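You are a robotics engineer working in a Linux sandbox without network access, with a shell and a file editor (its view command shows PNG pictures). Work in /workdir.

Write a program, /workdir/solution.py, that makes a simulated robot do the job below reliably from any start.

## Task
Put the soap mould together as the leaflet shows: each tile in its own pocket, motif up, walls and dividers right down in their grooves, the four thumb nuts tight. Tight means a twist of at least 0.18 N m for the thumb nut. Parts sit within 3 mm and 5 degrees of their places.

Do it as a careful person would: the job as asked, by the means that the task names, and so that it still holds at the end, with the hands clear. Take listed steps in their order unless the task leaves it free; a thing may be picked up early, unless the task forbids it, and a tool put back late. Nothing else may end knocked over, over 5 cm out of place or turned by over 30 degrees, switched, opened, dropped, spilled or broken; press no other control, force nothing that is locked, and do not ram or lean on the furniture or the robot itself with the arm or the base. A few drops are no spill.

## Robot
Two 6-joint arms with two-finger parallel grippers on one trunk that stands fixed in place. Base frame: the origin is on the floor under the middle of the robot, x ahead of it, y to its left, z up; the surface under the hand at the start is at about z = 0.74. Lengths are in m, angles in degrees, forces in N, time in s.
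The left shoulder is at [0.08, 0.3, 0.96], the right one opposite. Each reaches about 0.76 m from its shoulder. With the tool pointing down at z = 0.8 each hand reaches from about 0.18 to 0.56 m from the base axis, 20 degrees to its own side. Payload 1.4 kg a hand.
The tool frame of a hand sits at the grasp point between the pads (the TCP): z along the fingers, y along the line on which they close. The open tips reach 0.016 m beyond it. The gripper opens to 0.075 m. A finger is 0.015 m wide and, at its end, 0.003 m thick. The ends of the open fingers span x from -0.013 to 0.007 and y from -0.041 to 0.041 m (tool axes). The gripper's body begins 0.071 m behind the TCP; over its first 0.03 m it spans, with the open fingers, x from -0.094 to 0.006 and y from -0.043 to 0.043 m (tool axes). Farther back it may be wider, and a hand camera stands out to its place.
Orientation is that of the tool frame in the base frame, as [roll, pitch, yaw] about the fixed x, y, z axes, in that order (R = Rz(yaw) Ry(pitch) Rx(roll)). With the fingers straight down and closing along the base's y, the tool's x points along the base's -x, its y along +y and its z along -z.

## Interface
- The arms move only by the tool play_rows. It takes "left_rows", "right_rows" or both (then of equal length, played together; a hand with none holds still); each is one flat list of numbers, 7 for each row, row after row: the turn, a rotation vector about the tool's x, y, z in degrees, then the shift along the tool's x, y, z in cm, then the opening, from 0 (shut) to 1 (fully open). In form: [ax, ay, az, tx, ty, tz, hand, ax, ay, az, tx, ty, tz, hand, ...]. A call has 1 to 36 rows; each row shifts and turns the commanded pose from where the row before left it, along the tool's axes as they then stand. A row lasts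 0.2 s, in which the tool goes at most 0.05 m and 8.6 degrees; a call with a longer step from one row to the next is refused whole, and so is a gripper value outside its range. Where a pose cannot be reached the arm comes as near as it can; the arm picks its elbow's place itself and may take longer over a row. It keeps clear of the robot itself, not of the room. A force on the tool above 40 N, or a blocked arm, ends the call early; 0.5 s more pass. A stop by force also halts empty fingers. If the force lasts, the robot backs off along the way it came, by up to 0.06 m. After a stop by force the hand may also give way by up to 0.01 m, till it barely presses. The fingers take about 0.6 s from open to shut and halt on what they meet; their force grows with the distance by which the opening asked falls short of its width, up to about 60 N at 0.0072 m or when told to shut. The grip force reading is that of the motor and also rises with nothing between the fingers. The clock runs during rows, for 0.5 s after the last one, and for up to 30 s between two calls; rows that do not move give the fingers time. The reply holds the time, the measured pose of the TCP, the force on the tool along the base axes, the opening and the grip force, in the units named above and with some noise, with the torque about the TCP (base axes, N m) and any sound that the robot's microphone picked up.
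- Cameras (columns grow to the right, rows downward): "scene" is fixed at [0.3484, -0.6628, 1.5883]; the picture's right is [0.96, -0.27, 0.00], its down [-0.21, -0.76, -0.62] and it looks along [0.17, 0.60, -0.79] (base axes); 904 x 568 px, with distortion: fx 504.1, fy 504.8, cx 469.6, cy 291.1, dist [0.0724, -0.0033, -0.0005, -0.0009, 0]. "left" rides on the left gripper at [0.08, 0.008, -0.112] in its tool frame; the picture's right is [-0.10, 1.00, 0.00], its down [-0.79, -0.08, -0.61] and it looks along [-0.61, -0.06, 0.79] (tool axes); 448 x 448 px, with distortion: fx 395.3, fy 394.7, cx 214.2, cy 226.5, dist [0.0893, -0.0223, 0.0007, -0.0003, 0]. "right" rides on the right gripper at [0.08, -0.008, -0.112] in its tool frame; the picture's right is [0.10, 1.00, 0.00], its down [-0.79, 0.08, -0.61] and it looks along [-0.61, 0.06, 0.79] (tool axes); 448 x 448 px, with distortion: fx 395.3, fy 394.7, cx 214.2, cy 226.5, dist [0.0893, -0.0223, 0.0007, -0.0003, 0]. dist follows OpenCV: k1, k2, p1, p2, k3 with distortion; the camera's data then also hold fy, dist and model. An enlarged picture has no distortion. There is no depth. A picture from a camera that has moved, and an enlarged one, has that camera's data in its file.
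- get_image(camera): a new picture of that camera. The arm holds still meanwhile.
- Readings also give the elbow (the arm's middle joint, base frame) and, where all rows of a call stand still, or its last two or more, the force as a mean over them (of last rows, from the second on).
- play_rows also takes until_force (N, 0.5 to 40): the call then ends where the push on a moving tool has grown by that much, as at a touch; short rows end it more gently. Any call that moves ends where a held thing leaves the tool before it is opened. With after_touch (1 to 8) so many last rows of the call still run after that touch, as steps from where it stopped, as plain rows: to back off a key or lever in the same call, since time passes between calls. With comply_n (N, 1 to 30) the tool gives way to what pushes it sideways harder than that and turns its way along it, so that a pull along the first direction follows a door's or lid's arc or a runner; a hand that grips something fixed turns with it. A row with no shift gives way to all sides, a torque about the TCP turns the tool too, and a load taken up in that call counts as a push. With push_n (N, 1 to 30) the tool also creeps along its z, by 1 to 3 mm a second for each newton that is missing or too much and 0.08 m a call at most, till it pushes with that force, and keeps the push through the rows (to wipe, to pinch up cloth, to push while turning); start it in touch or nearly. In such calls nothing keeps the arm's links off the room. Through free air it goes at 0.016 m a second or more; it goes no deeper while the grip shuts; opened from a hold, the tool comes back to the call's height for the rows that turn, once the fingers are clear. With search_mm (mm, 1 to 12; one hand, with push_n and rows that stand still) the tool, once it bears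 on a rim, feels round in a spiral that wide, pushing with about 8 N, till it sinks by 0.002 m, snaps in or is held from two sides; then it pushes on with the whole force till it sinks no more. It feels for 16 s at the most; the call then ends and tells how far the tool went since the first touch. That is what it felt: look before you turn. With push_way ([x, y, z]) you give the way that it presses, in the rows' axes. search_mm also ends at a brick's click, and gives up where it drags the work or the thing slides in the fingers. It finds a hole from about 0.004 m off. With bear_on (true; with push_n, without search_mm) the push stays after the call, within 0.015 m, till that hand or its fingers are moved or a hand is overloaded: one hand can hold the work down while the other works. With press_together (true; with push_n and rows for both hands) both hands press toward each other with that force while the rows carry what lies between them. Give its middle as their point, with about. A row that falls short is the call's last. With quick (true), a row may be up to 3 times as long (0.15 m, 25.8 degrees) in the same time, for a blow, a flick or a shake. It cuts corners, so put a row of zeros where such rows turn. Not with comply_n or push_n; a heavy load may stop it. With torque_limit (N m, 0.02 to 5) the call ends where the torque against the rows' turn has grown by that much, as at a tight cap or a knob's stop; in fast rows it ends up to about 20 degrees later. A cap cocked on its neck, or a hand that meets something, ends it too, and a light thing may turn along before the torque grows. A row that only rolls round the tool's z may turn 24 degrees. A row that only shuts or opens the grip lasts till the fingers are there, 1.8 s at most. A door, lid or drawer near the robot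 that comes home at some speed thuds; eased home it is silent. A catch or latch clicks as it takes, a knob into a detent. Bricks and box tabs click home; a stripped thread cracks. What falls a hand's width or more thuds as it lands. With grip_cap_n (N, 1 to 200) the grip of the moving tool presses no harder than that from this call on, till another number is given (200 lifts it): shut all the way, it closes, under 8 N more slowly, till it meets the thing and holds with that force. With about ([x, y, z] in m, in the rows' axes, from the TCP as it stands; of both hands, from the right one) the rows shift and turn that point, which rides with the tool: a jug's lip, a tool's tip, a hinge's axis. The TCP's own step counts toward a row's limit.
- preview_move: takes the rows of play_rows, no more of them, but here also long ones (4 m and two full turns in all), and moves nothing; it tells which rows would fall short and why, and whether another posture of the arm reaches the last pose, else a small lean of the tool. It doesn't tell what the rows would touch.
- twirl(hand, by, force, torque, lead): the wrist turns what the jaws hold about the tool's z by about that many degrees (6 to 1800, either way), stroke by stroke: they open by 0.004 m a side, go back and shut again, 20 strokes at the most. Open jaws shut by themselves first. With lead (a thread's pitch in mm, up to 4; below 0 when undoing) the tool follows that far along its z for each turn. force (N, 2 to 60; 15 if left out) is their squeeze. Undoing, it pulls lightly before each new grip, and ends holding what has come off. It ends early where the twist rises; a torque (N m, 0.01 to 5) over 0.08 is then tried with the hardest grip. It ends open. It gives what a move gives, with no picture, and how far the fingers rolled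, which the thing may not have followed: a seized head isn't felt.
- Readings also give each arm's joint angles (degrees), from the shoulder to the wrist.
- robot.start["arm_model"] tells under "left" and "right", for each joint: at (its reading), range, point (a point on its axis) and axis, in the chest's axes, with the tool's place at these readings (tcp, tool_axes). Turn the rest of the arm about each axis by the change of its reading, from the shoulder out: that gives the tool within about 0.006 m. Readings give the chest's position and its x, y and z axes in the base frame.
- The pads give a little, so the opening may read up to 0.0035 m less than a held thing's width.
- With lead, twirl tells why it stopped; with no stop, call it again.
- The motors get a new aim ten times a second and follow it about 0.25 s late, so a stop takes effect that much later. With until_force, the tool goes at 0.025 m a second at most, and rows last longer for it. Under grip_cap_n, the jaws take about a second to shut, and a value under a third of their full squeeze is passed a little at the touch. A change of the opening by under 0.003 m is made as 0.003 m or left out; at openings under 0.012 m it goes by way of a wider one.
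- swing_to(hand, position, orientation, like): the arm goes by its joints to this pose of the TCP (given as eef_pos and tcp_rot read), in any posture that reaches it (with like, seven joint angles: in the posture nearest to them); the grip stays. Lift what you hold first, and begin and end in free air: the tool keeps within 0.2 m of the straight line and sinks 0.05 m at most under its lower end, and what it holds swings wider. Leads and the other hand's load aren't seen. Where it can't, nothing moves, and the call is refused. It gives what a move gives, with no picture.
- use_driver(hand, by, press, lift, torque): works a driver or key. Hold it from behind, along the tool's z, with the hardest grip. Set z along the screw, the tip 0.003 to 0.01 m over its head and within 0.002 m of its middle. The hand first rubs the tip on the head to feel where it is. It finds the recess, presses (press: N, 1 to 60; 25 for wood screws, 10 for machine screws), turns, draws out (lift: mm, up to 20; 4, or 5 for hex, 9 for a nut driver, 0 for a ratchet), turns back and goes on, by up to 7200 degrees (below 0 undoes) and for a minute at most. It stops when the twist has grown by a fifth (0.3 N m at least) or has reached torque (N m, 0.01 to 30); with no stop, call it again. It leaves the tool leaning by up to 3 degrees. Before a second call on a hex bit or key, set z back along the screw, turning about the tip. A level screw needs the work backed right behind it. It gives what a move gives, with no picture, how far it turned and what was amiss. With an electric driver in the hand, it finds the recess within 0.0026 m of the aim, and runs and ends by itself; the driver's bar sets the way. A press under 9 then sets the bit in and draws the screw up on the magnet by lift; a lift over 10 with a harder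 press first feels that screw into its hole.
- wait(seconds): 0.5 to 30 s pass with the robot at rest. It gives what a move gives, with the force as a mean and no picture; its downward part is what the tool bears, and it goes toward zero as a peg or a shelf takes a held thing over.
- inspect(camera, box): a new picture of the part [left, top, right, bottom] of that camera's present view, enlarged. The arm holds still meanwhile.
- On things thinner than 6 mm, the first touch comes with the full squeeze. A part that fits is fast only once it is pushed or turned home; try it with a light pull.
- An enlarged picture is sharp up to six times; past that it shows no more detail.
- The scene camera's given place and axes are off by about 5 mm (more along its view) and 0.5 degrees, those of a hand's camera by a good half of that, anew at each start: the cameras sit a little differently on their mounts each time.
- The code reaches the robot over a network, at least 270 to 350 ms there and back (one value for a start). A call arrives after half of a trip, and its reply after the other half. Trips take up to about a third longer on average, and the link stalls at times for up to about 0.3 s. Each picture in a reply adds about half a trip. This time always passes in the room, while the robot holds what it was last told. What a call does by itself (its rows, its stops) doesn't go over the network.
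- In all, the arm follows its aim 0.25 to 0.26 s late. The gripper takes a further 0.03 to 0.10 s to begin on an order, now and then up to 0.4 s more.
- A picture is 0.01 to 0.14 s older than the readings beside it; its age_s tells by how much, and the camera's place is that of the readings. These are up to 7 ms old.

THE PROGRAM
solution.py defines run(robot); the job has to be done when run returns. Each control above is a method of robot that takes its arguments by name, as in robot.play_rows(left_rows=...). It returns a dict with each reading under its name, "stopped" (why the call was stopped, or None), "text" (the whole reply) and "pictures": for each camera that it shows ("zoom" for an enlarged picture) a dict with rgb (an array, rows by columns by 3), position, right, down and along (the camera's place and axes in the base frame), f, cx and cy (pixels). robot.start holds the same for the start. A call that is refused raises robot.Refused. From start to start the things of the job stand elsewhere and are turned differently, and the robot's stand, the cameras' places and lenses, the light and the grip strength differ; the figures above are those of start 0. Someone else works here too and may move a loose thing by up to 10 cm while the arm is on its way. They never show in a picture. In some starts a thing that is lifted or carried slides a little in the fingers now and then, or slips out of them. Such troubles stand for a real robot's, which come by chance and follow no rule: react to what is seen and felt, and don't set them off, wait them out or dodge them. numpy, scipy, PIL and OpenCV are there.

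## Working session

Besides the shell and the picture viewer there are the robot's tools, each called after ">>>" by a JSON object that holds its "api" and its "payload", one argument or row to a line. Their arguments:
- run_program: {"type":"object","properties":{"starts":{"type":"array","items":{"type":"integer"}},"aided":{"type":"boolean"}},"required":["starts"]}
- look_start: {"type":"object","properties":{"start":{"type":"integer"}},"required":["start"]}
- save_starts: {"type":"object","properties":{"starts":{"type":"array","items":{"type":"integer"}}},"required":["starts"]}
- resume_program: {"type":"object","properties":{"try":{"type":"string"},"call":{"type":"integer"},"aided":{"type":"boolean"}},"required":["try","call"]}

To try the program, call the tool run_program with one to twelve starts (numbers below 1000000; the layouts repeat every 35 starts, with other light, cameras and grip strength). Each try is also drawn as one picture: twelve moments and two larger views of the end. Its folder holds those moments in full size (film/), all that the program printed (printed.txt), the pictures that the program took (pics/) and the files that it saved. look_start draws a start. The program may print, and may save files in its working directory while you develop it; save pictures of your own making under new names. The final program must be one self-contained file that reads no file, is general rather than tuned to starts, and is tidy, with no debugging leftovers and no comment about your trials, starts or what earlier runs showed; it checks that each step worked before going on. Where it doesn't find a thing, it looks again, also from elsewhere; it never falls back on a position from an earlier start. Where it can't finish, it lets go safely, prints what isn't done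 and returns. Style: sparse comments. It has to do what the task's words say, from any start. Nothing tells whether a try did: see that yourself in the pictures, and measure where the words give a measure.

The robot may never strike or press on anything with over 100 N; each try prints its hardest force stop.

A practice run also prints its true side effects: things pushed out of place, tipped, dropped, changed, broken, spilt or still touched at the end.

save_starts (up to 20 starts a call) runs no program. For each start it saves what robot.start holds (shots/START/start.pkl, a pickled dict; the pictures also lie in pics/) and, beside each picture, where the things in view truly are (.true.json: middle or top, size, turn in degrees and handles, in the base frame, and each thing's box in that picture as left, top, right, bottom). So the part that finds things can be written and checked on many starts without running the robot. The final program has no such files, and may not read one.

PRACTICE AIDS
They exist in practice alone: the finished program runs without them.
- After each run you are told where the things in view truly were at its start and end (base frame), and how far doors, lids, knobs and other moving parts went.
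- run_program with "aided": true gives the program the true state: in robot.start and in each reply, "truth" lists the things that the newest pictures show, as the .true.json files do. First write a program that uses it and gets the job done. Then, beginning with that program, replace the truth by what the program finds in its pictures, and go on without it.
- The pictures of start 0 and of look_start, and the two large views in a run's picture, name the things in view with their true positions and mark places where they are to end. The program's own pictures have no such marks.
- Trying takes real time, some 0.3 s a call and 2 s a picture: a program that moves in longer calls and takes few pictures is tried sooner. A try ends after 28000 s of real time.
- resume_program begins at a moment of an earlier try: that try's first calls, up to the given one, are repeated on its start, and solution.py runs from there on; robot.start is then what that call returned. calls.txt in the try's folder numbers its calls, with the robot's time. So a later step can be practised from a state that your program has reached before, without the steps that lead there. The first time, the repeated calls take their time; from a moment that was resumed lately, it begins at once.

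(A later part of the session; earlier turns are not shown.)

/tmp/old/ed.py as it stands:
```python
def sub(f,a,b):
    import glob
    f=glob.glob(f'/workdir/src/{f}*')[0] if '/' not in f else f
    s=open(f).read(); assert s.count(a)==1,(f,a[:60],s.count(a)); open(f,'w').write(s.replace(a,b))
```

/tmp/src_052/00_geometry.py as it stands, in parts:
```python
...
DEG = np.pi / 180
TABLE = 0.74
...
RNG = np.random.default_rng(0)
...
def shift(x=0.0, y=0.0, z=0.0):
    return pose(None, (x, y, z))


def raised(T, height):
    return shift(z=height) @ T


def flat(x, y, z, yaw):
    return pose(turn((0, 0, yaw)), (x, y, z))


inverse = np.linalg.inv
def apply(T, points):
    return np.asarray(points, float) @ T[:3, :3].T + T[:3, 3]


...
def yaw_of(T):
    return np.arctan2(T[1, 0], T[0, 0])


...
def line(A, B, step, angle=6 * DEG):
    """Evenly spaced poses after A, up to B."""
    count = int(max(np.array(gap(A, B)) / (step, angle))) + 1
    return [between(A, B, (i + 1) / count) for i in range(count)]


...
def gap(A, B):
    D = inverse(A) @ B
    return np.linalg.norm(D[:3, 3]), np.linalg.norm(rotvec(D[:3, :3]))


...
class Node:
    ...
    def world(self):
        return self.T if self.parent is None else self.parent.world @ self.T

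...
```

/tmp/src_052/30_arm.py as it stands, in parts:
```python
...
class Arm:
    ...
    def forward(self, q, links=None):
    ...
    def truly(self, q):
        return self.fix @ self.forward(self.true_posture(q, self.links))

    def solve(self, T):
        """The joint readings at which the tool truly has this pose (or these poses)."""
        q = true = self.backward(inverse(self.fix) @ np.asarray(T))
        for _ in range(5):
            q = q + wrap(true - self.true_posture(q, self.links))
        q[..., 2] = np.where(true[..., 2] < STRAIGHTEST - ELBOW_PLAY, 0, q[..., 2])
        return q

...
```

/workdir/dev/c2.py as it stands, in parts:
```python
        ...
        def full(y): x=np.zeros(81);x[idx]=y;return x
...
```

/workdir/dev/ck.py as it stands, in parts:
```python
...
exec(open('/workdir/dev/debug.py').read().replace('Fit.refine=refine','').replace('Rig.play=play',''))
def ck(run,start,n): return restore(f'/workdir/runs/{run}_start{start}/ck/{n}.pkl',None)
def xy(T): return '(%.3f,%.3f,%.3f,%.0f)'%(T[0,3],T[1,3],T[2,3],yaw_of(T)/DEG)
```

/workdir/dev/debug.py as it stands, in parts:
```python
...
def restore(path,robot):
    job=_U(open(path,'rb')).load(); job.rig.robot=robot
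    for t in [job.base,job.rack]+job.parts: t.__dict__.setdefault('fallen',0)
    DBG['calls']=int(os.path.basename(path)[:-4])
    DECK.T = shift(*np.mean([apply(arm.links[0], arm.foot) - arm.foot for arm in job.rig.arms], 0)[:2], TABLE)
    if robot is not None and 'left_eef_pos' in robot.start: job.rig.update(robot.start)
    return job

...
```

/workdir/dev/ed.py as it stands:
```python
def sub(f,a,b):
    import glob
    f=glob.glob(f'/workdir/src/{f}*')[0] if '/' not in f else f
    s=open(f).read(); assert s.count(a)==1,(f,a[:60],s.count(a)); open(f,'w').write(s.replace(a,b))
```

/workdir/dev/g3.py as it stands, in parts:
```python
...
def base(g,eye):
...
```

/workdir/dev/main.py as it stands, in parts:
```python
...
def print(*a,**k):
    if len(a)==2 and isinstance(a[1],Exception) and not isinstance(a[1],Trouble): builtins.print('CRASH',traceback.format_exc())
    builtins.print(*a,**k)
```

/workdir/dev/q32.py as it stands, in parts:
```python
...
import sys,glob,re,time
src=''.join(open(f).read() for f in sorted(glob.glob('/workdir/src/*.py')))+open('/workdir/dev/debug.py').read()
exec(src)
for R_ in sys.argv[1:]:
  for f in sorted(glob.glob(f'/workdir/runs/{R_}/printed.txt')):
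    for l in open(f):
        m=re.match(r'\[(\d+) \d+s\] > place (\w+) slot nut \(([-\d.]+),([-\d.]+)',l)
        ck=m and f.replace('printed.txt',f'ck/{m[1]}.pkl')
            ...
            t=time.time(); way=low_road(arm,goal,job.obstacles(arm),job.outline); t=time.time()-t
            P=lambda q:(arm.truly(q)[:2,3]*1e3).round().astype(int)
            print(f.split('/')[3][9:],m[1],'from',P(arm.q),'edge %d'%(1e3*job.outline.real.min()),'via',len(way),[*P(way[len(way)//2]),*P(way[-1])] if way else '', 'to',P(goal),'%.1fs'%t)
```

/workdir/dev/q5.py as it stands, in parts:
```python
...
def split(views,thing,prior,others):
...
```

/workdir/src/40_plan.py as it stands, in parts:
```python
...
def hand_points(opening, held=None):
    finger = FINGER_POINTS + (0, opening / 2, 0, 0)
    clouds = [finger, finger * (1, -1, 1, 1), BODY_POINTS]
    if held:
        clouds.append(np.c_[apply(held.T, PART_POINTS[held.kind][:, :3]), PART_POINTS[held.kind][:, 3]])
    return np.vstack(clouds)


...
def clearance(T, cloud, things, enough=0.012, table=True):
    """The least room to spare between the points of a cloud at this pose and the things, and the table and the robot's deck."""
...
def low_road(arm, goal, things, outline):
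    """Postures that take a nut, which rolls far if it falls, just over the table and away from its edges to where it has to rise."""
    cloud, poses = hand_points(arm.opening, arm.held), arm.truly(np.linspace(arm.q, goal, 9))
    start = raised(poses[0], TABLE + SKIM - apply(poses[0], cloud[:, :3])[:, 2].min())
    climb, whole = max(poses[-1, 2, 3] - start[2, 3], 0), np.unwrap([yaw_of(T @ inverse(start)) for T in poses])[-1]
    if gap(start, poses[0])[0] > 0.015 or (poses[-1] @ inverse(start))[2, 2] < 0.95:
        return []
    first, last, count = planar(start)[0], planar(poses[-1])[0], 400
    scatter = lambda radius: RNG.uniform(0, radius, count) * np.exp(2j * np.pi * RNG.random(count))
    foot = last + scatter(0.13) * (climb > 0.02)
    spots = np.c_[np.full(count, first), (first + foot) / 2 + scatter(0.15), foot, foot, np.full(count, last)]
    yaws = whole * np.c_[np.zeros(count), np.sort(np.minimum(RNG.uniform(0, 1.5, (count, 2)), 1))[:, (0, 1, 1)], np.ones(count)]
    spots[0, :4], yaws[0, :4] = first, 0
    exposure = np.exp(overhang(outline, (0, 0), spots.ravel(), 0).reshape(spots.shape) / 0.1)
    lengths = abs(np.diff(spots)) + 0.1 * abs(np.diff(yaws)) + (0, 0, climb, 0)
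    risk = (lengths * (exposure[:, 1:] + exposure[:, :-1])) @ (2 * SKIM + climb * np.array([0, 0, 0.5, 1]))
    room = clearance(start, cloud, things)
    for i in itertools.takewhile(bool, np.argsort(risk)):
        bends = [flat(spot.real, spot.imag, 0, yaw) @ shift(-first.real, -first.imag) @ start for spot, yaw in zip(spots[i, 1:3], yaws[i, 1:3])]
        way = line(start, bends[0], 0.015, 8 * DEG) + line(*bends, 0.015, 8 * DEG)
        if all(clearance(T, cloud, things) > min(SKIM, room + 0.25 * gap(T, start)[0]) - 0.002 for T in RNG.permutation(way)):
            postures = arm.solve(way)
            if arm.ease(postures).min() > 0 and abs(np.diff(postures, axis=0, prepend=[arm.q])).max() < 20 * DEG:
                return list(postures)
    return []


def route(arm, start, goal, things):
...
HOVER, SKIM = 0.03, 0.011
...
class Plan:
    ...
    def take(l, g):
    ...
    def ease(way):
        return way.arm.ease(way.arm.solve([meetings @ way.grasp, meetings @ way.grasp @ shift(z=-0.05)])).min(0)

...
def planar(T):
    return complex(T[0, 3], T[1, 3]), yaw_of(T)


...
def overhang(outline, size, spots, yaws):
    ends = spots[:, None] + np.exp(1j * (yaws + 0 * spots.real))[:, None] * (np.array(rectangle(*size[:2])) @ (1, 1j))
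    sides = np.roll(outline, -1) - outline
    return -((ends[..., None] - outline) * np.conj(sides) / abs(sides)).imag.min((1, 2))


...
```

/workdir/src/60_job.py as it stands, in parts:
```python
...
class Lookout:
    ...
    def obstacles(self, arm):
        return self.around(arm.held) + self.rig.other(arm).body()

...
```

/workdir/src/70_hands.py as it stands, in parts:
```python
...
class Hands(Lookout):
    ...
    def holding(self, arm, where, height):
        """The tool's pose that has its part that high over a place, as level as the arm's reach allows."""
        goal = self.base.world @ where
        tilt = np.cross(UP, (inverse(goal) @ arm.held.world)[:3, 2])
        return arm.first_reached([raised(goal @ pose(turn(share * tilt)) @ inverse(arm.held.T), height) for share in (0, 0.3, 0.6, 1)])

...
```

```bash
cd /workdir && cat src/60_job.py; python dev/q32.py '052_start20[25]' '052_start17[57]' 048_start153
```

```text
# ---------------------------------------------------------------- what is known of the table, and how the hands look at it

def bump(point, width):
    return np.exp(-0.5 * ((CELLS[:, :2] - point[:2]) ** 2).sum(1) / width ** 2)


def resting(outwards):
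    return np.array([-outwards, 10, 94, 76, 90, -2 * max(outwards - 40, 0)]) * DEG


class Lookout:
    def __init__(self, robot):
        self.rig = Rig(robot)
        self.steps = leaflet()
        self.slots = sum(self.steps, [])
        self.base, self.rack = Thing('base', np.eye(4)), Thing('rack', np.eye(4))
        self.parts = [Thing(slot.kind, np.eye(4), slot.name) for slot in self.slots]
        self.things = []
        self.alarm = self.outline = self.rack_home = self.arranged = None

    def around(self, *but):
        return [t for t in self.things if t not in but]

    def riders(self, thing):
        return [t for t in self.parts if t.parent is thing]

    def loose(self):
        return [t for t in self.parts if t in self.things and t.parent in (None, self.rack)]

    def lost(self):
        return [t for t in (self.base, self.rack, *self.parts) if t not in self.things and t.parent is None]

    def due(self):
        return next((left for step in self.steps if (left := [slot for slot in step if not slot.done])), [])

    def lose(self, thing):
        for part in [thing] + self.riders(thing) * (thing is self.rack):
            part.attach(None)
            self.things = self.around(part, *self.riders(part) * (part is self.base))
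        self.alarm = thing.world[:3, 3]

    def obstacles(self, arm):
        return self.around(arm.held) + self.rig.other(arm).body()

    def swing(self, arm, T, opening=None):
        goal = arm.solve(T) if np.ndim(T) == 2 else T
        if arm.ease(goal) < -6 * DEG:
            raise Trouble(f'the {arm.name} arm cannot reach there')
        if opening is not None and not arm.held:
            arm.asked = opening
        things = self.obstacles(arm)
        way = low_road(arm, goal, things, self.outline) if arm.held and arm.held.kind == 'nut' else []
        way += route(arm, way[-1] if way else arm.q, goal, things) or [goal]
        self.rig.follow({arm: self.rig.rows_through(arm, way, 0.028 if arm.held else 0.04)})
        arm.fix = np.eye(4)
        arm.take(arm.read)

    def park(self, arm, outwards=40):
        if abs(arm.q - resting(outwards)).max() > 5 * DEG:
            self.swing(arm, resting(outwards))

    def use(self, arm):
        self.park(self.rig.other(arm))

    def find_mount(self, arm):
        """Finds how the camera sits on the hand from the open fingers in its picture."""
        self.rig.grip({arm: WIDEST})
        fingers = Thing('fingers', np.eye(4), parent=arm.tool)
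        fit = Fit([View(self.rig.picture(arm.name), arm.camera)], [fingers], {arm.camera: spread(3, 0.25)}, spacing=3)
        if fit.search(count=6000).search(count=300).refine().support()[0] < 0.55:
            fit.undo()

    def spot_base(self):
        """Finds the base in the scene camera's picture, moving the arms if they hide it."""
        rig, best = self.rig, (0, None)
        wide = View(rig.robot.start['pictures']['scene'], rig.scene)
        uv = wide.project(grid((0.3, 0.8), (-0.25, 0.25), (TABLE, TABLE), step=0.5))
        half = min(max(np.ptp(uv, axis=0) / wide.size), 1) * wide.size / 2
        middle = np.clip(uv.mean(0), half, wide.size - half)
        arm, points = rig.arms[int(rig.scene.T[1, 3] < 0)], grid((0.32, 0.68), (-0.17, 0.17), (TABLE, TABLE), step=0.04)
        seen = lambda q: in_sight(rig.scene.T[:3, 3], points, arm.limbs(q) + hand_things(arm.truly(q), WIDEST)).mean()
        self.use(arm)
        for outwards in sorted((40, 60, 80, 15, -10, -40), key=lambda a: abs(a - 40) / 400 - seen(resting(a))):
            self.park(arm, outwards)
            picture = rig.picture('scene', np.r_[middle - half, middle + half])
            view = View(picture, Node(camera_pose(picture)), rig.left.body() + rig.right.body(), spread((3, 3, 12), 0.3))
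            value = find_base([view], self.base, [], []) * len(showing(view, surface(self.base), [])) / 24
            best = max(best, (value, self.base.T), key=lambda option: option[0])
            if value > 0.75:
                break
        if best[0] < 0.4:
            raise Trouble('the base is nowhere to be seen')
        self.base.T, self.things = best[1], [self.base]

    def calibrate(self, arm):
        """Learns where the hand truly is from pictures of the base, and gives those pictures."""
        self.use(arm)
        arm.forget()
        postures = overlooks(arm, apply(self.base.world, grid((-0.04, 0.04), (-0.04, 0.04), (0.02, 0.02), step=0.02)), (0.22, 0.44))[:150]
        views = []
        for _ in range(min(16, len(postures))):
            if len(views) < 2:
                worth = 0.1 * RNG.random(len(postures)) - (arm.truly(postures) @ arm.camera.T)[:, 2, 2]
            else:
                worth = np.linalg.slogdet(arm.camera_doubt(postures))[1] - 0.3 * abs(postures - arm.q).max(1)
            self.swing(arm, postures[worth.argmax()], WIDEST)
            postures = np.delete(postures, worth.argmax(), 0)
            view = self.rig.look(arm).frozen()
            fit = Fit([view], [self.base], {view.camera: np.linalg.cholesky(arm.camera_doubt(arm.q))})
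            support, points = fit.search(count=20000 if len(views) < 3 else 4000).search(count=300).refine().support()
            if support > 0.68 and points > 60:
                arm.learn(view.camera.T, fit.error(view.camera))
                views.append(view)
            if len(views) == 6:
                break
        if len(views) < 4:
            raise Trouble(f'the {arm.name} camera does not make out the base')
        return views

    def prepare(self):
        for arm in self.rig.arms:
            self.find_mount(arm)
        self.spot_base()
        for arm in self.rig.arms:
            views = self.calibrate(arm)
        orient(views, self.base, on_table(0.3, 0.1), [], 2)
        DECK.T = shift(*np.mean([apply(arm.links[0], arm.foot) - arm.foot for arm in self.rig.arms], 0)[:2], TABLE)
        self.search()
        self.outline, self.rack_home = border(self.things), self.rack.T if self.rack in self.things else None

    def scan(self, wanted, count):
        """Pictures from the free hands of the cells that are most wanted; lowers the want for those seen."""
        pool, rows = [], []
        for arm in [arm for arm in self.rig.arms if not arm.held]:
            weight = wanted * np.clip(0.6 + 5 * arm.side * CELLS[:, 1], 0.01, 1)
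            postures = overlooks(arm, RNG.choice(CELLS, 500, p=weight / weight.sum()), (0.25, 0.5))[:400]
            pool += [(arm, q, C[:3, 3]) for q, C in zip(postures, arm.truly(postures) @ arm.camera.T)]
            rows.append(coverage(arm.truly(postures) @ arm.camera.T))
        seen, eyes, chosen, views = np.vstack(rows), np.array([eye for *_, eye in pool]), [], []
        for _ in range(count if pool else 0):
            best = (seen @ wanted).argmax()
            chosen.append(pool[best])
            wanted *= 1 - 0.7 * seen[best]
            seen[np.linalg.norm(eyes - eyes[best], axis=1) < 0.06] *= 0.5
        for arm, q, _ in sorted(chosen, key=lambda c: (c[0].side, c[1][0])):
            self.use(arm)
            self.swing(arm, q, WIDEST)
            views.append(self.rig.look(arm).frozen())
        return views

    def review(self, views):
        """Gives up the things that these views should show and do not; tells whether there were any."""
        count = len(self.things)
        for thing in [t for t in self.things if t.parent is None]:
            others = self.around(thing, *self.riders(thing))
            clear = [v for v in views if len(showing(v, surface(thing), others)) >= 18 and gap(v.camera.world, thing.world)[0] < 0.62]
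            if clear and thing in self.things:
                before = thing.T
                value = examine(clear, thing, sliding(thing, 3, 2), others, self.riders(thing))
                if value < {'base': 0.44, 'rack': 0.5, 'nut': 0.56}.get(thing.kind, 0.62):
                    thing.T = before
                    if value < 0.4 or thing.kind != 'nut' or shade(clear, surface(thing), 'nut', others) < 0.25:
                        self.lose(thing)
        return len(self.things) < count

    def identify(self, tile, views):
        """Shares out the colours that are not yet in the mould among the tiles, by what each has shown so far."""
        tile.tint = tile.tint + tint(views, tile, self.things)
        tiles = [t for t in self.parts if t.kind == 'tile' and t.parent is not self.base]
        votes = [dict(zip(HUES, np.log(np.full(len(HUES), 30) + t.tint * (t in self.things)))) for t in tiles]
        orders = itertools.permutations(t.name for t in tiles)
        for t, name in zip(tiles, max(orders, key=lambda order: sum(vote[name] for vote, name in zip(votes, order)))):
            t.name = name

    def recognise(self, views, fallen, least):
        """Looks for the lost things in these views; gives the places of those that fewer than the least number show."""
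        base, rack, doubtful = self.base, self.rack, []
        dividers = lambda: [t for t in self.lost() if 'divider' in t.kind]
        if base in self.lost() and find_base(views, base, self.riders(base), self.things) > (0.5 if self.riders(base) else 0.68):
            self.things += [base] + self.riders(base)
        if rack in self.lost():
            self.things += find_rack(views, rack, dividers(), self.things, int(fallen))
        for y in RACK_SLOTS if fallen and rack in self.things else ():
            for part in dividers():
                self.things += [part] * find_at(views, part, rack.world @ shift(y=y, z=0.006), 1.5 * SLOT_PLAY, self.things)
        for slot in [slot for slot in self.due() if fallen and not slot.part and base in self.things]:
            for part in [t for t in self.lost() if t.name == slot.name][:1]:
                self.things += [part] * find_at(views, part, base.world @ slot.poses[0], spread((1, 1, 3), 0.7), self.things)
        wanted = [t for t in self.lost() if t not in (base, rack, *dividers() * (least > 1 and rack in self.lost()))]
        for thing in detect(views, wanted, self.things, fallen):
            if self.outline is not None and overhang(self.outline, (0, 0), np.array([planar(thing.world)[0]]), 0) > 0.13:
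                continue
            if sum(len(showing(v, surface(thing), self.things)) >= 8 for v in views) < least:
                doubtful.append(thing.world[:3, 3])
            else:
                self.things.append(thing)
                thing.fallen = fallen
                if thing.kind == 'tile':
                    thing.tint = 0
                    self.identify(thing, views)
        for part in self.loose():
            if 'divider' in part.kind and part.world[2, 2] > 0.98 and rack in self.things and gap(part.world, rack.world)[0] < 0.06:
                part.attach(rack)
        return doubtful

    def search(self):
        """Looks over the table, first round the spot where something happened, till everything is found."""
        spot, views = self.alarm, []
        wanted = np.ones(len(CELLS)) if spot is None else bump(spot, 0.08)
        for turn_, count in enumerate((12, 3, 3, 4, 4) if spot is None else (3, 3, 4, 6, 6)):
            views = (views + self.scan(wanted, count))[-20:]
            doubtful = self.recognise(views, spot is not None or turn_ > 2, 2 if turn_ < 3 else 1)
            if spot is not None and self.review(views[-count:]):
                doubtful = self.recognise(views, True, 2 if turn_ < 3 else 1)
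            self.alarm = None
            if not self.lost():
                return
            near_deck = bump(np.array([0.26, 0]), 0.13) * any(t.kind == 'nut' for t in self.lost())
            wanted = wanted / wanted.max() * (1 + 4 * near_deck) + sum(bump(point, 0.05) for point in doubtful)
            wanted += 0 if spot is None else 0.5 * bump(self.lost()[0].world[:3, 3], 0.12 + 0.1 * turn_)

    def close_views(self, part, count=3):
        """Enlarged pictures of a small part from different sides."""
        points, others, pool, views = surface(part), self.around(part), [], []
        for arm in self.rig.arms:
            postures = overlooks(arm, points, (0.22, 0.42))[:150]
            pool += [(arm, q, C[:3, 3]) for q, C in zip(postures, arm.truly(postures) @ arm.camera.T)]
        ways = np.array([eye - points.mean(0) for *_, eye in pool]).reshape(-1, 3)
        worth = [in_sight(eye, points - UP * 0.008, others).mean() for *_, eye in pool] - 2 * np.linalg.norm(ways, axis=1) - 0.7 * unit(ways)[:, 2]
        for _ in range(count if pool else 0):
            i = worth.argmax()
            arm, q, _ = pool[i]
            worth += 0.2 * np.array([a is arm for a, *_ in pool]) - 0.5 * np.exp(-4 * ((unit(ways) - unit(ways[i])) ** 2).sum(1))
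            self.use(arm)
            self.swing(arm, q, WIDEST)
            whole = self.rig.look(arm)
            half = min(whole.f[0] * 0.07 / np.linalg.norm(ways[i]), 200)
            middle = np.clip(whole.project(points.mean(0)), half, whole.size - half)
            views.append(self.rig.look(arm, np.r_[middle - half, middle + half]).frozen())
        return views

    def scrutinise(self, part):
        """Finds out which way up a nut has fallen."""
        part.fallen = False
        if part.kind == 'nut' and tumble(self.close_views(part), part, self.around(part), True) < 0.42:
            self.lose(part)
            raise Trouble('the nut is not where it seemed to be')

    def sight(self, arm, thing, reach=5):
        """Fits a thing and its neighbours to a new picture from this hand."""
        F, size = stance(thing)
        near = [t for t in self.things if t.parent is None]
        near = [t for t, room in zip(near, gaps(size, np.array([planar(F)[0]]), planar(F)[1], near)) if room < 0.07]
        main = thing.chain()[-1]
        priors = {t: sliding(t, reach, 0.6 * reach) if t is main else sliding(t, 3, 1.5) for t in near}
        priors.update({t: SLOT_PLAY for t in self.riders(self.rack) if self.rack in near})
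        priors[arm.tool] = spread(1.5, 0.3)
        view = self.rig.look(arm)
        fit = Fit([view], near + [r for t in near for r in self.riders(t)], priors, self.things)
        fit.search([main, arm.tool], [main] + self.riders(main))
        for t in priors:
            if t not in (main, arm.tool):
                fit.search([t], [t] + self.riders(t), 500)
        fit.refine()
        if reach > 2 and thing is main and shift_along([view], thing, self.things):
            return self.sight(arm, thing, 2)
        support, points = fit.support(thing, *self.riders(thing) * (thing is self.base))
        gone = [t for t in near if fit.support(t, *self.riders(t))[0] < 0.25 and len(showing(view, surface(t), self.around(t))) > 15
                and shade([view], surface(t), t.kind, self.around(t)) < 0.15]
        glaring = 'divider' in thing.kind and shade([view], surface(thing), thing.kind, self.around(thing)) > 0.35
        gone += [thing] * int(support < (0.3 if glaring else 0.45 if thing.kind == 'nut' else 0.55) or points < 12)
        if gone:
            fit.undo()
            for t in gone:
                self.lose(t)
            raise Trouble(f'the {gone[-1].name} is not where it was')
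        arm.keep_fix()
        if thing.kind == 'tile':
            self.identify(thing, [view])

    def observe(self, arm, goal, part):
        """Brings this hand's camera to where it sees the ends of the part go into their places."""
        length, _, height = part.shape.size
        entry = ENTRY[part.kind]
        points = apply(goal, grid((-length / 2, length / 2), (0, 0), (max(entry, height) + 0.002, entry + height), step=length / 6))
        postures, ways = viewpoints(arm, points.mean(0), (max(0.2, 0.06 + 0.85 * length), 0.55), (15, 62), 7000)
        cameras = arm.truly(postures) @ arm.camera.T
        facing = abs(ways @ goal[:3, 1]) if part.kind != 'nut' else np.hypot(*ways.T[:2])
        worth = facing - 0.8 * np.linalg.norm(cameras[:, :3, 3] - points.mean(0), axis=1) - 0.05 * abs(postures - arm.q).max(1)
        worth[arm.truly(postures)[:, 0, 3] > 0.62] = -np.inf
        things, cloud, best = self.obstacles(arm), hand_points(WIDEST), (-np.inf, None)
        hand = self.rig.other(arm).body()
        things += [Thing(t.kind, raised(t.world, rise)) for rise in (0.03, -entry - 0.012) for t in hand]
        for i in np.argsort(-worth[:900]):
            if worth[i] <= best[0]:
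                break
            X = apply(inverse(cameras[i]), points)
            uv = X[:, :2] / X[:, 2:]
            seen = (abs(uv[:, 0]) < 0.5) & (uv[:, 1] > -0.54) & (uv[:, 1] < 0.1) & in_sight(cameras[i, :3, 3], points, hand)
            value = worth[i] + 2 * (seen.mean() - 1)
            if value > best[0] and clearance(arm.truly(postures[i]), cloud, things, 0.03) >= 0.025:
                if all(apart(arm.limbs(q)[1:], things[-len(hand):] + hand) > 0.03 for q in np.linspace(postures[i], arm.q, 4)[:3]):
                    best = value, postures[i]
        if best[1] is not None:
            self.swing(arm, best[1], WIDEST)
        return best[1] is not None

    def watch(self, arms, part, doubt, mould=True):
        """Fits a part in the hand or just let go, and the mould under it, to new pictures from these hands."""
        views = [self.rig.look(arm) for arm in arms]
        mould = [self.base] + [t for t in self.riders(self.base) if t is not part] if mould else []
        held, size = part.parent is arms[0].tool, part.shape.size
        tilts = np.minimum(0.004 / np.maximum(size[1::-1], 0.02) / DEG, 5) * (1 if size[2] < size[1] else (0.05, 1.5))
        for k in (doubt, 3, 2):
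            before = part.T
            if k == 2 and not shift_along(views, part, self.things):
                break
            priors = {t: on_table(0.35 * doubt, 0.1 * doubt) for t in mould if t.kind != 'tile'}
            priors.update({arm.tool: spread(1.5 * doubt, 0.3 * doubt) for arm in arms if mould or arm is not arms[0]})
            priors.update({self.base: on_table(3 * k, 1.2 * k)} if mould else {})
            priors[part] = pinched(part, k * k + k) if held else spread((1, 1, 3), (*tilts, 0.5))
            fit = Fit(views, [part] + mould, priors, self.things, spacing=4)
            if mould:
                fit.search([self.base] + [arm.tool for arm in arms], mould, 4000)
            fit.search([part] + [arm.tool for arm in arms[1:] if not mould], [part], 3000).refine()
            shares = (fit.support(part), 0.33 if part.kind == 'nut' else 0.48), (fit.support(*mould), 0.45 * bool(mould))
            part_seen, mould_seen = (support >= least or points < 15 for (support, points), least in shares)
            if part_seen and mould_seen:
                for arm in arms:
                    arm.keep_fix()
                if held and part.kind == 'tile':
                    self.identify(part, views)
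                return
            fit.undo()
            part.T = before
        missing = part if mould_seen else self.base
        if missing is self.base or not held:
            self.lose(missing)
        raise Trouble(f'the {missing.name} is not where it should be')


def pinched(part, k):
    """A prior for a part that may have slid and turned between the pads."""
    return np.kron(np.eye(2), part.T[:3, :3].T) * spread((2 * k, 0.3, 1.3 * k), (0.2, 2 * k, 0.2))

202 651 from [352 169] edge 294 via 7 [np.int64(404), np.int64(166), np.int64(447), np.int64(170)] to [374 100] 0.3s
202 726 from [317  73] edge 294 via 0  to [538 102] 1.2s
202 845 from [ 306 -125] edge 294 via 0  to [ 543 -107] 1.1s
202 974 from [ 353 -293] edge 294 via 10 [np.int64(391), np.int64(-213), np.int64(426), np.int64(-191)] to [ 380 -110] 0.4s
205 954 from [232 140] edge 180 via 0  to [485 134] 1.1s
205 1016 from [432 473] edge 180 via 18 [np.int64(424), np.int64(326), np.int64(420), np.int64(216)] to [486 133] 0.4s
205 1099 from [248 -41] edge 180 via 0  to [478 -73] 1.2s
205 1188 from [202 -87] edge 180 via 13 [np.int64(280), np.int64(-148), np.int64(363), np.int64(-154)] to [313 -72] 0.3s
175 590 from [314  52] edge 297 via 0  to [524 130] 1.2s
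175 682 from [312 -49] edge 297 via 0  to [532 -77] 1.3s
175 795 from [310 124] edge 297 via 0  to [358 122] 0.7s
175 875 from [320 175] edge 297 via 0  to [368 -84] 1.0s
177 651 from [305 220] edge 285 via 15 [np.int64(412), np.int64(222), np.int64(513), np.int64(218)] to [507 141] 0.3s
177 746 from [ 361 -350] edge 285 via 22 [np.int64(468), np.int64(-218), np.int64(497), np.int64(-164)] to [524 -67] 0.6s
177 867 from [ 410 -439] edge 285 via 0  to [343 125] 1.5s
177 946 from [297 171] edge 285 via 0  to [360 -78] 1.1s
153 747 from [456 385] edge 273 via 19 [np.int64(444), np.int64(245), np.int64(409), np.int64(130)] to [318  60] 0.7s
153 825 from [ 428 -198] edge 273 via 0  to [520  68] 1.2s
153 960 from [547 366] edge 273 via 0  to [ 327 -108] 1.7s
```

```bash
cd /workdir && cat > dev/q33.py <<'EOF'
# offline: why no low road
import sys,glob,re,time,collections
src=''.join(open(f).read() for f in sorted(glob.glob('/workdir/src/*.py')))+open('/workdir/dev/debug.py').read()
exec(src)
for a in sys.argv[1:]:
    R_,n=a.split('@')
    f=f'/workdir/runs/{R_}/printed.txt'
    for l in open(f):
        m=re.match(r'\[(\d+) \d+s\] > place (\w+) slot nut \(([-\d.]+),([-\d.]+)',l)
        if m and m[1]==n:
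            job=restore(f.replace('printed.txt',f'ck/{n}.pkl'),None); arm=getattr(job.rig,m[2]); nut=arm.held
            slot=min(job.steps[-1],key=lambda s:abs(planar(s.poses[0])[0]-complex(float(m[3]),float(m[4]))))
            arm.q=arm.solve(raised(arm.tool.T,TABLE+SKIM-nut.world[2,3])); arm.take(arm.forward(arm.q))
            goal=min((arm.solve(job.holding(arm,w,0.017)) for w in slot.poses),key=lambda q:abs(q-arm.q).max()-5*min(arm.ease(q),0.2))
            things=job.obstacles(arm)
            cloud, poses = hand_points(arm.opening, arm.held), arm.truly(np.linspace(arm.q, goal, 9))
            start = raised(poses[0], TABLE + SKIM - apply(poses[0], cloud[:, :3])[:, 2].min())
            print(a,arm.name,'gap',gap(start,poses[0]),'tiltdiff',(poses[-1] @ inverse(start))[2, 2],'room',clearance(start,cloud,things),'base',np.round(planar(job.base.world),3),'yaw',yaw_of(start)/DEG,yaw_of(poses[-1])/DEG,'z',start[:3,2].round(2),poses[-1][:3,2].round(2), (arm.q/DEG).round())
            print('   ',[(t.name,np.round(planar(t.world)[0],3)) for t in job.things if t.parent is None])
EOF
python dev/q33.py 052_start202@726 052_start202@845 052_start205@954 052_start205@1099 052_start175@590 052_start175@682 052_start175@795 052_start175@875 052_start177@867 052_start177@946 048_start153@825 048_start153@960
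```

```text
052_start202@726 left gap (np.float64(0.00010125995285271851), np.float64(2.0699502398960877e-17)) tiltdiff 0.9999813709364203 room 0.01100000000000001 base [ 0.46-0.j -1.54+0.j] yaw 40.29110752122643 51.642476966619675 z [ 0.06  0.06 -1.  ] [ 0.05  0.07 -1.  ] [ 53.  32. 115.  31.  96. -88.]
    [('base', np.complex128(0.458-0.004j)), ('rack', np.complex128(0.603+0.308j)), ('nut', np.complex128(0.306-0.124j)), ('nut', np.complex128(0.353-0.291j))]
052_start202@845 right gap (np.float64(3.9752438602117483e-05), np.float64(1.775287595629184e-17)) tiltdiff 0.9999970262290082 room 0.01100000000000001 base [ 0.46-0.j -1.54+0.j] yaw -99.51478026577969 -148.35245280096132 z [ 0.07  0.42 -0.91] [ 0.36  0.22 -0.91] [ 31.  19. 137.   7.  71. -47.]
    [('base', np.complex128(0.459-0.004j)), ('rack', np.complex128(0.603+0.308j)), ('nut', np.complex128(0.353-0.291j))]
052_start205@954 left gap (np.float64(7.859632127969056e-05), np.float64(3.815180893868055e-18)) tiltdiff 0.9999886406855705 room 0.01100000000000001 base [ 0.4+0.03j -1.6+0.j  ] yaw 100.39703619051673 68.33529779311006 z [ 0.02 -0.09 -1.  ] [-0.03 -0.08 -1.  ] [ 46.  19. 135.  22.  87. -34.]
    [('base', np.complex128(0.399+0.033j)), ('rack', np.complex128(0.545+0.35j)), ('nut', np.complex128(0.248-0.043j)), ('nut', np.complex128(0.202-0.085j)), ('nut', np.complex128(0.434+0.473j))]
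052_start205@1099 right gap (np.float64(1.4982418110517674e-05), np.float64(1.1839964085053115e-17)) tiltdiff 0.9999994133617284 room 0.01100000000000001 base [ 0.4+0.03j -1.6+0.j  ] yaw -79.12699868035091 -51.805759547061086 z [ 0.02 -0.09 -1.  ] [ 0.05 -0.07 -1.  ] [ 59.  37. 108.  40.  93. -41.]
    [('base', np.complex128(0.399+0.032j)), ('rack', np.complex128(0.539+0.349j)), ('nut', np.complex128(0.202-0.086j))]
052_start175@590 left gap (np.float64(7.835965945486902e-05), np.float64(8.613961693543853e-17)) tiltdiff 0.9999887956058898 room 0.01100000000000001 base [ 0.45+0.02j -1.52+0.j  ] yaw 38.92324527340361 52.94875080775544 z [ 0.07  0.05 -1.  ] [ 0.05  0.07 -1.  ] [ 55.  33. 113.  30.  94. -86.]
    [('base', np.complex128(0.446+0.023j)), ('rack', np.complex128(0.601+0.315j)), ('nut', np.complex128(0.313-0.049j)), ('nut', np.complex128(0.318+0.174j)), ('nut', np.complex128(0.311+0.125j))]
052_start175@682 right gap (np.float64(2.737705051917522e-05), np.float64(7.885144890660433e-17)) tiltdiff 0.9999984059892625 room 0.01100000000000001 base [ 0.45+0.02j -1.53+0.j  ] yaw -60.124520889483 -47.61186877620623 z [ 0.13 -0.23 -0.96] [ 0.18 -0.19 -0.96] [ 57.  41. 103.  40. 101. -60.]
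    [('base', np.complex128(0.447+0.021j)), ('rack', np.complex128(0.601+0.315j)), ('nut', np.complex128(0.318+0.174j)), ('nut', np.complex128(0.311+0.125j))]
052_start175@795 left gap (np.float64(9.590048929986244e-06), np.float64(3.628125699693598e-17)) tiltdiff 0.9999998281998514 room 0.009833011332917686 base [ 0.45+0.02j -1.53+0.j  ] yaw 39.182320953007455 52.510944220994425 z [ 0.07  0.06 -1.  ] [ 0.05  0.07 -1.  ] [ 48.  24. 130.  23.  95. -93.]
    [('base', np.complex128(0.447+0.022j)), ('rack', np.complex128(0.601+0.315j)), ('nut', np.complex128(0.319+0.174j))]
052_start175@875 left gap (np.float64(2.3173658287376263e-05), np.float64(1.2989936763907025e-17)) tiltdiff 0.9999984900178901 room 0.01100000000000001 base [ 0.45+0.02j -1.54+0.j  ] yaw -99.9664317911323 -128.07471590569503 z [-0.02 -0.09 -1.  ] [-0.05 -0.07 -1.  ] [ 15.  21. 136.  20.  84.  94.]
    [('base', np.complex128(0.448+0.022j)), ('rack', np.complex128(0.601+0.315j))]
052_start177@867 right gap (np.float64(4.357398604689517e-05), np.float64(5.886856597171154e-17)) tiltdiff 0.9999958547928387 room 0.01100000000000001 base [ 0.43+0.03j -1.5 +0.j  ] yaw 152.67962343454653 -65.9700935567055 z [ 0.22 -0.12 -0.97] [-0.1   0.23 -0.97] [-23.  33. 112.  18.  89.   3.]
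    [('base', np.complex128(0.433+0.03j)), ('rack', np.complex128(0.66+0.267j)), ('nut', np.complex128(0.298+0.171j))]
052_start177@946 left gap (np.float64(2.3731565416297658e-05), np.float64(1.171057237338793e-17)) tiltdiff 0.9999983426892046 room 0.01100000000000001 base [ 0.43+0.03j -1.48+0.j  ] yaw -101.11629338928947 -124.50710879834416 z [-0.02 -0.09 -1.  ] [-0.05 -0.07 -1.  ] [ 17.  19. 138.  20.  85.  94.]
    [('base', np.complex128(0.432+0.032j)), ('rack', np.complex128(0.66+0.267j))]
048_start153@825 right gap (np.float64(5.7358595503592884e-05), np.float64(8.934415536083227e-17)) tiltdiff 0.9999935133877187 room 0.01100000000000001 base [0.42-0.02j 0.06+0.j  ] yaw -160.75239961085143 -136.76242970947746 z [ 0.54  0.19 -0.82] [ 0.42  0.39 -0.82] [ 20.  28. 128. -13.  91.   0.]
    [('base', np.complex128(0.425-0.018j)), ('nut', np.complex128(0.548+0.367j)), ('rack', np.complex128(0.623+0.233j))]
048_start153@960 left gap (np.float64(1.7555258082318192e-05), np.float64(2.4872506769731772e-17)) tiltdiff 0.9999991238102007 room 0.01100000000000001 base [0.42-0.02j 0.06+0.j  ] yaw -72.89701544352842 -136.636917286691 z [-0.03  0.09 -1.  ] [ 0.07  0.06 -1.  ] [-15.  63.  55.  62.  93.  95.]
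    [('base', np.complex128(0.425-0.019j)), ('rack', np.complex128(0.623+0.233j))]
```

```bash
cd /workdir && cat >> dev/q33.py <<'EOF'
            climb, whole = max(poses[-1, 2, 3] - start[2, 3], 0), np.unwrap([yaw_of(T @ inverse(start)) for T in poses])[-1]
            first, last, count = planar(start)[0], planar(poses[-1])[0], 400
            scatter = lambda radius: RNG.uniform(0, radius, count) * np.exp(2j * np.pi * RNG.random(count))
            foot = last + scatter(0.13) * (climb > 0.02)
            spots = np.c_[np.full(count, first), (first + foot) / 2 + scatter(0.15), foot, foot, np.full(count, last)]
            yaws = whole * np.c_[np.zeros(count), np.sort(np.minimum(RNG.uniform(0, 1.5, (count, 2)), 1))[:, (0, 1, 1)], np.ones(count)]
            spots[0, :4], yaws[0, :4] = first, 0
            exposure = np.exp(overhang(job.outline, (0, 0), spots.ravel(), 0).reshape(spots.shape) / 0.1)
            lengths = abs(np.diff(spots)) + 0.1 * abs(np.diff(yaws)) + (0, 0, climb, 0)
            risk = (lengths * (exposure[:, 1:] + exposure[:, :-1])) @ (2 * SKIM + climb * np.array([0, 0, 0.5, 1]))
            why=collections.Counter()
            for i in itertools.takewhile(bool, np.argsort(risk)):
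                bends = [flat(spot.real, spot.imag, 0, yaw) @ shift(-first.real, -first.imag) @ start for spot, yaw in zip(spots[i, 1:3], yaws[i, 1:3])]
                end=clearance(bends[1],cloud,things); mid=clearance(bends[0],cloud,things)
                way = line(start, bends[0], 0.015, 8 * DEG) + line(*bends, 0.015, 8 * DEG)
                why['end' if end<0.009 else 'mid' if mid<0.009 else 'way' if min(clearance(T,cloud,things) for T in way)<0.009 else 'ok']+=1
            print('   ',why,'risk0 %.4f min %.4f'%(risk[0],risk.min()), 'outline',np.round(job.outline,2))
EOF
python dev/q33.py 052_start202@726 052_start205@954 052_start205@1099 052_start175@590 052_start177@867 048_start153@825 048_start153@960 | grep -v "^    \[("
```

```text
052_start202@726 left gap (np.float64(0.00010125995285271851), np.float64(2.0699502398960877e-17)) tiltdiff 0.9999813709364203 room 0.01100000000000001 base [ 0.46-0.j -1.54+0.j] yaw 40.29110752122643 51.642476966619675 z [ 0.06  0.06 -1.  ] [ 0.05  0.07 -1.  ] [ 53.  32. 115.  31.  96. -88.]
    Counter({'end': 399}) risk0 0.0397 min 0.0065 outline [0.76-0.36j 0.71+0.18j 0.68+0.34j 0.63+0.41j 0.61+0.44j 0.59+0.45j 0.47+0.41j 0.42+0.36j 0.31+0.14j 0.29-0.06j 0.29-0.09j 0.29-0.19j 0.3 -0.51j 0.3 -0.55j 0.3 -0.58j
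 0.51-0.57j 0.74-0.49j 0.75-0.48j 0.76-0.46j]
052_start205@954 left gap (np.float64(7.859632127969056e-05), np.float64(3.815180893868055e-18)) tiltdiff 0.9999886406855705 room 0.01100000000000001 base [ 0.4+0.03j -1.6+0.j  ] yaw 100.39703619051673 68.33529779311006 z [ 0.02 -0.09 -1.  ] [-0.03 -0.08 -1.  ] [ 46.  19. 135.  22.  87. -34.]
    Counter({'end': 379, 'mid': 19, 'way': 1}) risk0 0.0382 min 0.0077 outline [0.62+0.38j 0.61+0.39j 0.61+0.4j  0.59+0.43j 0.55+0.48j 0.53+0.49j 0.33+0.5j  0.28+0.5j  0.22+0.48j 0.21+0.43j 0.21+0.38j 0.19+0.27j 0.18+0.24j 0.18+0.14j 0.19-0.52j
 0.23-0.54j 0.24-0.55j 0.53-0.46j 0.54-0.43j 0.58-0.3j  0.59-0.27j 0.61-0.17j 0.62+0.28j]
052_start205@1099 right gap (np.float64(1.4982418110517674e-05), np.float64(1.1839964085053115e-17)) tiltdiff 0.9999994133617284 room 0.01100000000000001 base [ 0.4+0.03j -1.6+0.j  ] yaw -79.12699868035091 -51.805759547061086 z [ 0.02 -0.09 -1.  ] [ 0.05 -0.07 -1.  ] [ 59.  37. 108.  40.  93. -41.]
    Counter({'end': 391}) risk0 0.0319 min 0.0070 outline [0.62+0.38j 0.61+0.39j 0.61+0.4j  0.59+0.43j 0.55+0.48j 0.53+0.49j 0.33+0.5j  0.28+0.5j  0.22+0.48j 0.21+0.43j 0.21+0.38j 0.19+0.27j 0.18+0.24j 0.18+0.14j 0.19-0.52j
 0.23-0.54j 0.24-0.55j 0.53-0.46j 0.54-0.43j 0.58-0.3j  0.59-0.27j 0.61-0.17j 0.62+0.28j]
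052_start175@590 left gap (np.float64(7.835965945486902e-05), np.float64(8.613961693543853e-17)) tiltdiff 0.9999887956058898 room 0.01100000000000001 base [ 0.45+0.02j -1.52+0.j  ] yaw 38.92324527340361 52.94875080775544 z [ 0.07  0.05 -1.  ] [ 0.05  0.07 -1.  ] [ 55.  33. 113.  30.  94. -86.]
    Counter({'end': 398, 'mid': 1}) risk0 0.0401 min 0.0068 outline [0.7 +0.07j 0.65+0.43j 0.64+0.45j 0.5 +0.48j 0.35+0.5j  0.33+0.51j 0.3 +0.19j 0.3 +0.16j 0.3 -0.27j 0.3 -0.37j 0.3 -0.45j 0.31-0.48j 0.32-0.5j  0.49-0.46j 0.58-0.41j
 0.66-0.22j 0.66-0.21j 0.7 -0.05j 0.7 -0.03j]
052_start177@867 right gap (np.float64(4.357398604689517e-05), np.float64(5.886856597171154e-17)) tiltdiff 0.9999958547928387 room 0.01100000000000001 base [ 0.43+0.03j -1.5 +0.j  ] yaw 152.67962343454653 -65.9700935567055 z [ 0.22 -0.12 -0.97] [-0.1   0.23 -0.97] [-23.  33. 112.  18.  89.   3.]
    Counter({'end': 353, 'mid': 36, 'way': 6}) risk0 0.1098 min 0.0204 outline [0.72+0.36j 0.71+0.38j 0.53+0.5j  0.36+0.58j 0.34+0.58j 0.29+0.23j 0.29-0.25j 0.29-0.35j 0.29-0.45j 0.34-0.5j  0.46-0.5j  0.47-0.5j  0.51-0.49j 0.7 -0.34j 0.72+0.26j]
048_start153@825 right gap (np.float64(5.7358595503592884e-05), np.float64(8.934415536083227e-17)) tiltdiff 0.9999935133877187 room 0.01100000000000001 base [0.42-0.02j 0.06+0.j  ] yaw -160.75239961085143 -136.76242970947746 z [ 0.54  0.19 -0.82] [ 0.42  0.39 -0.82] [ 20.  28. 128. -13.  91.   0.]
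    Counter({'end': 381, 'mid': 1}) risk0 0.0169 min 0.0040 outline [0.72+0.12j 0.68+0.35j 0.66+0.37j 0.4 +0.44j 0.38+0.44j 0.32+0.4j  0.3 +0.09j 0.27-0.48j 0.27-0.58j 0.33-0.6j  0.34-0.6j  0.43-0.62j 0.68-0.63j 0.71-0.62j 0.72+0.02j]
048_start153@960 left gap (np.float64(1.7555258082318192e-05), np.float64(2.4872506769731772e-17)) tiltdiff 0.9999991238102007 room 0.01100000000000001 base [0.42-0.02j 0.06+0.j  ] yaw -72.89701544352842 -136.636917286691 z [-0.03  0.09 -1.  ] [ 0.07  0.06 -1.  ] [-15.  63.  55.  62.  93.  95.]
    Counter({'end': 379, 'mid': 12, 'way': 6}) risk0 0.1112 min 0.0206 outline [0.72+0.12j 0.68+0.35j 0.66+0.37j 0.4 +0.44j 0.38+0.44j 0.32+0.4j  0.3 +0.09j 0.27-0.48j 0.27-0.58j 0.33-0.6j  0.34-0.6j  0.43-0.62j 0.68-0.63j 0.71-0.62j 0.72+0.02j]
```

```bash
cd /workdir && PYTHONPATH=dev python - <<'EOF'
from ed import sub
sub('40','''    first, last, count = planar(start)[0], planar(poses[-1])[0], 400
    scatter = lambda radius: RNG.uniform(0, radius, count) * np.exp(2j * np.pi * RNG.random(count))
    foot = last + scatter(0.13) * (climb > 0.02)
    spots = np.c_[np.full(count, first), (first + foot) / 2 + scatter(0.15), foot, foot, np.full(count, last)]
''','''    first, last, count = planar(start)[0], planar(poses[-1])[0], 1500
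    scatter = lambda *radii: RNG.uniform(*radii, count) * np.exp(2j * np.pi * RNG.random(count))
    foot = last + scatter(0.07, 0.25) * (climb > 0.02)
    spots = np.c_[np.full(count, first), (first + foot) / 2 + scatter(0, 0.2), foot, foot, np.full(count, last)]
''')
sub('40','''    exposure = np.exp(overhang(outline, (0, 0), spots.ravel(), 0).reshape(spots.shape) / 0.1)
''','''    exposure = 0.1 + np.exp((outline.real.min() - spots.real) / 0.1)
''')
sub('40','''    room = clearance(start, cloud, things)
    for i in itertools.takewhile(bool, np.argsort(risk)):
        bends = [flat(spot.real, spot.imag, 0, yaw) @ shift(-first.real, -first.imag) @ start for spot, yaw in zip(spots[i, 1:3], yaws[i, 1:3])]
        way = line(start, bends[0], 0.015, 8 * DEG) + line(*bends, 0.015, 8 * DEG)
        if all(clearance(T, cloud, things) > min(SKIM, room + 0.25 * gap(T, start)[0]) - 0.002 for T in RNG.permutation(way)):
            postures = arm.solve(way)
            if arm.ease(postures).min() > 0 and abs(np.diff(postures, axis=0, prepend=[arm.q])).max() < 20 * DEG:
                return list(postures)
    return []
''','''    room = clearance(start, cloud, things)
    free = lambda poses: all(clearance(T, cloud, things) > min(SKIM, room + 0.25 * gap(T, start)[0]) - 0.002 for T in poses)
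    for i in itertools.takewhile(bool, np.argsort(risk)):
        bends = [flat(spot.real, spot.imag, 0, yaw) @ shift(-first.real, -first.imag) @ start for spot, yaw in zip(spots[i, 1:3], yaws[i, 1:3])]
        if free(bends):
            way = line(start, bends[0], 0.015, 8 * DEG) + line(*bends, 0.015, 8 * DEG)
            postures = arm.solve(way)
            if arm.ease(postures).min() > 0 and abs(np.diff(postures, axis=0, prepend=[arm.q])).max() < 20 * DEG and free(RNG.permutation(way)):
                return list(postures)
    return []
''')
EOF
sed -i 's/P=lambda q:(arm.truly(q)\[:2,3\]\*1e3).round().astype(int)/P=lambda q:(arm.truly(q)[:2,3]*1e3).round().astype(int).tolist()/' dev/q32.py
python dev/q32.py '052_start20[25]' '052_start17[57]' 048_start153
```

```text
202 651 from [352, 169] edge 294 via 8 [403, 197, 429, 172] to [374, 100] 0.1s
202 726 from [317, 73] edge 294 via 0  to [538, 102] 3.1s
202 845 from [306, -125] edge 294 via 26 [402, -249, 582, -253] to [543, -107] 2.5s
202 974 from [353, -293] edge 294 via 13 [450, -254, 454, -192] to [380, -110] 0.2s
205 954 from [232, 140] edge 180 via 29 [266, 320, 466, 261] to [485, 134] 2.6s
205 1016 from [432, 473] edge 180 via 20 [433, 337, 501, 226] to [486, 133] 0.2s
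205 1099 from [248, -41] edge 180 via 0  to [478, -73] 3.3s
205 1188 from [202, -87] edge 180 via 12 [287, -130, 360, -138] to [313, -72] 0.1s
175 590 from [314, 52] edge 297 via 0  to [524, 130] 3.0s
175 682 from [312, -49] edge 297 via 3 [314, -36, 314, -32] to [532, -77] 3.3s
175 795 from [310, 124] edge 297 via 0  to [358, 122] 0.5s
175 875 from [320, 175] edge 297 via 0  to [368, -84] 2.4s
177 651 from [305, 220] edge 285 via 20 [453, 248, 567, 182] to [507, 141] 0.0s
177 746 from [361, -350] edge 285 via 21 [466, -244, 553, -137] to [524, -67] 0.0s
177 867 from [410, -439] edge 285 via 0  to [343, 125] 2.6s
177 946 from [297, 171] edge 285 via 0  to [360, -78] 2.4s
153 747 from [456, 385] edge 273 via 20 [460, 231, 401, 121] to [318, 60] 0.2s
153 825 from [428, -198] edge 273 via 13 [529, -202, 571, -151] to [520, 68] 1.4s
153 960 from [547, 366] edge 273 via 22 [525, 197, 399, 122] to [327, -108] 1.7s
```

```bash
cd /workdir && PYTHONPATH=dev python - <<'EOF'
from ed import sub
sub('40','''    foot = last + scatter(0.07, 0.25) * (climb > 0.02)
''','''    foot = last + ((first - last) * RNG.random(count) ** 2 + scatter(0.05, 0.22)) * (climb > 0.02)
''')
EOF
python dev/q32.py '052_start20[25]' '052_start17[57]' 048_start153
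```

```text
202 651 from [352, 169] edge 294 via 6 [399, 175, 423, 179] to [374, 100] 0.2s
202 726 from [317, 73] edge 294 via 3 [321, 75, 323, 84] to [538, 102] 2.5s
202 845 from [306, -125] edge 294 via 25 [444, -203, 619, -216] to [543, -107] 1.4s
202 974 from [353, -293] edge 294 via 10 [416, -229, 456, -188] to [380, -110] 0.2s
205 954 from [232, 140] edge 180 via 28 [303, 290, 490, 272] to [485, 134] 1.9s
205 1016 from [432, 473] edge 180 via 23 [443, 312, 546, 187] to [486, 133] 0.2s
205 1099 from [248, -41] edge 180 via 0  to [478, -73] 2.7s
205 1188 from [202, -87] edge 180 via 14 [294, -130, 379, -135] to [313, -72] 0.3s
175 590 from [314, 52] edge 297 via 0  to [524, 130] 2.9s
175 682 from [312, -49] edge 297 via 0  to [532, -77] 2.6s
175 795 from [310, 124] edge 297 via 0  to [358, 122] 0.6s
175 875 from [320, 175] edge 297 via 14 [426, 192, 506, 208] to [368, -84] 1.4s
177 651 from [305, 220] edge 285 via 17 [431, 224, 533, 226] to [507, 141] 0.1s
177 746 from [361, -350] edge 285 via 21 [481, -254, 566, -138] to [524, -67] 0.1s
177 867 from [410, -439] edge 285 via 24 [560, -338, 534, -176] to [343, 125] 1.1s
177 946 from [297, 171] edge 285 via 19 [375, 274, 488, 208] to [360, -78] 1.6s
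153 747 from [456, 385] edge 273 via 21 [452, 227, 362, 121] to [318, 60] 0.2s
153 825 from [428, -198] edge 273 via 16 [561, -203, 609, -146] to [520, 68] 1.4s
153 960 from [547, 366] edge 273 via 20 [500, 222, 421, 120] to [327, -108] 1.5s
```

```bash
cd /workdir && grep -h "> pick\|> tighten\|> place\|!!\|Trouble" runs/052_start209/printed.txt | tail -32 | cut -c1-140; ls runs/052_start209/ck | sort -n | tail -30 | tr '\n' ' '; ls runs | tail -5; df -h /workdir | tail -1
```

```text
[749 1775s] > pick right nut(0.354,-0.156,0.740,-68) cost 0.0 lean 0 tilt 5 at -0 open 42
[759 1786s] > place right slot nut (-0.104,-0.084,0.086,0)
[776 1818s] > tighten slot nut
[834 2089s] > pick right nut(0.411,-0.149,0.740,0) cost 1.0 lean 0 tilt 25 at -3 open 42
[842 2098s] > place right slot nut (0.104,-0.084,0.086,0)
[859 2136s] > tighten slot nut
[971 2651s] > pick left nut(0.392,0.186,0.755,-0) cost 4.2 lean 0 tilt 155 at 5 open 42
[1004 2710s] !! in scrutinise the nut is not where it seemed to be
Trouble: the nut is not where it seemed to be
[1020 2746s] > pick left nut(0.471,0.220,0.752,50) cost 0.5 lean 0 tilt 90 at -2 open 33
[1048 2796s] > pick left nut(0.444,0.300,0.752,3) cost 5.5 lean 0 tilt 55 at -0 open 35
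[1060 2816s] > pick left nut(0.407,0.240,0.740,37) cost 1.1 lean 0 tilt 15 at -1 open 42
[1067 2822s] > place left slot nut (0.104,0.084,0.086,20)
[1081 2852s] > tighten slot nut
[1124 3035s] !! in tighten the fingers do not get round the nut
Trouble: the fingers do not get round the nut
[1141 3080s] !! in drag_base the hands cannot take hold of the base
Trouble: the hands cannot take hold of the base
[1141 3080s] !! in drag_base the hands cannot take hold of the base
Trouble: the hands cannot take hold of the base
[1141 3080s] !! in drag_base the hands cannot take hold of the base
Trouble: the hands cannot take hold of the base
[1141 3080s] !! in drag_base the hands cannot take hold of the base
Trouble: the hands cannot take hold of the base
[1141 3080s] !! in drag_base the hands cannot take hold of the base
Trouble: the hands cannot take hold of the base
[1141 3080s] !! in drag_base the hands cannot take hold of the base
Trouble: the hands cannot take hold of the base
[1141 3080s] !! in drag_base the hands cannot take hold of the base
Trouble: the hands cannot take hold of the base
[1141 3080s] !! in drag_base the hands cannot take hold of the base
Trouble: the hands cannot take hold of the base
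452.pkl 472.pkl 484.pkl 507.pkl 518.pkl 538.pkl 549.pkl 569.pkl 583.pkl 591.pkl 597.pkl 620.pkl 630.pkl 644.pkl 704.pkl 713.pkl 740.pkl 759.pkl 776.pkl 834.pkl 842.pkl 859.pkl 971.pkl 994.pkl 1011.pkl 1039.pkl 1060.pkl 1067.pkl 1081.pkl 1141.pkl 052_start206
052_start208
052_start209
053_start205
054_start205
/dev/vda        252G   12G   70G  15% /
```

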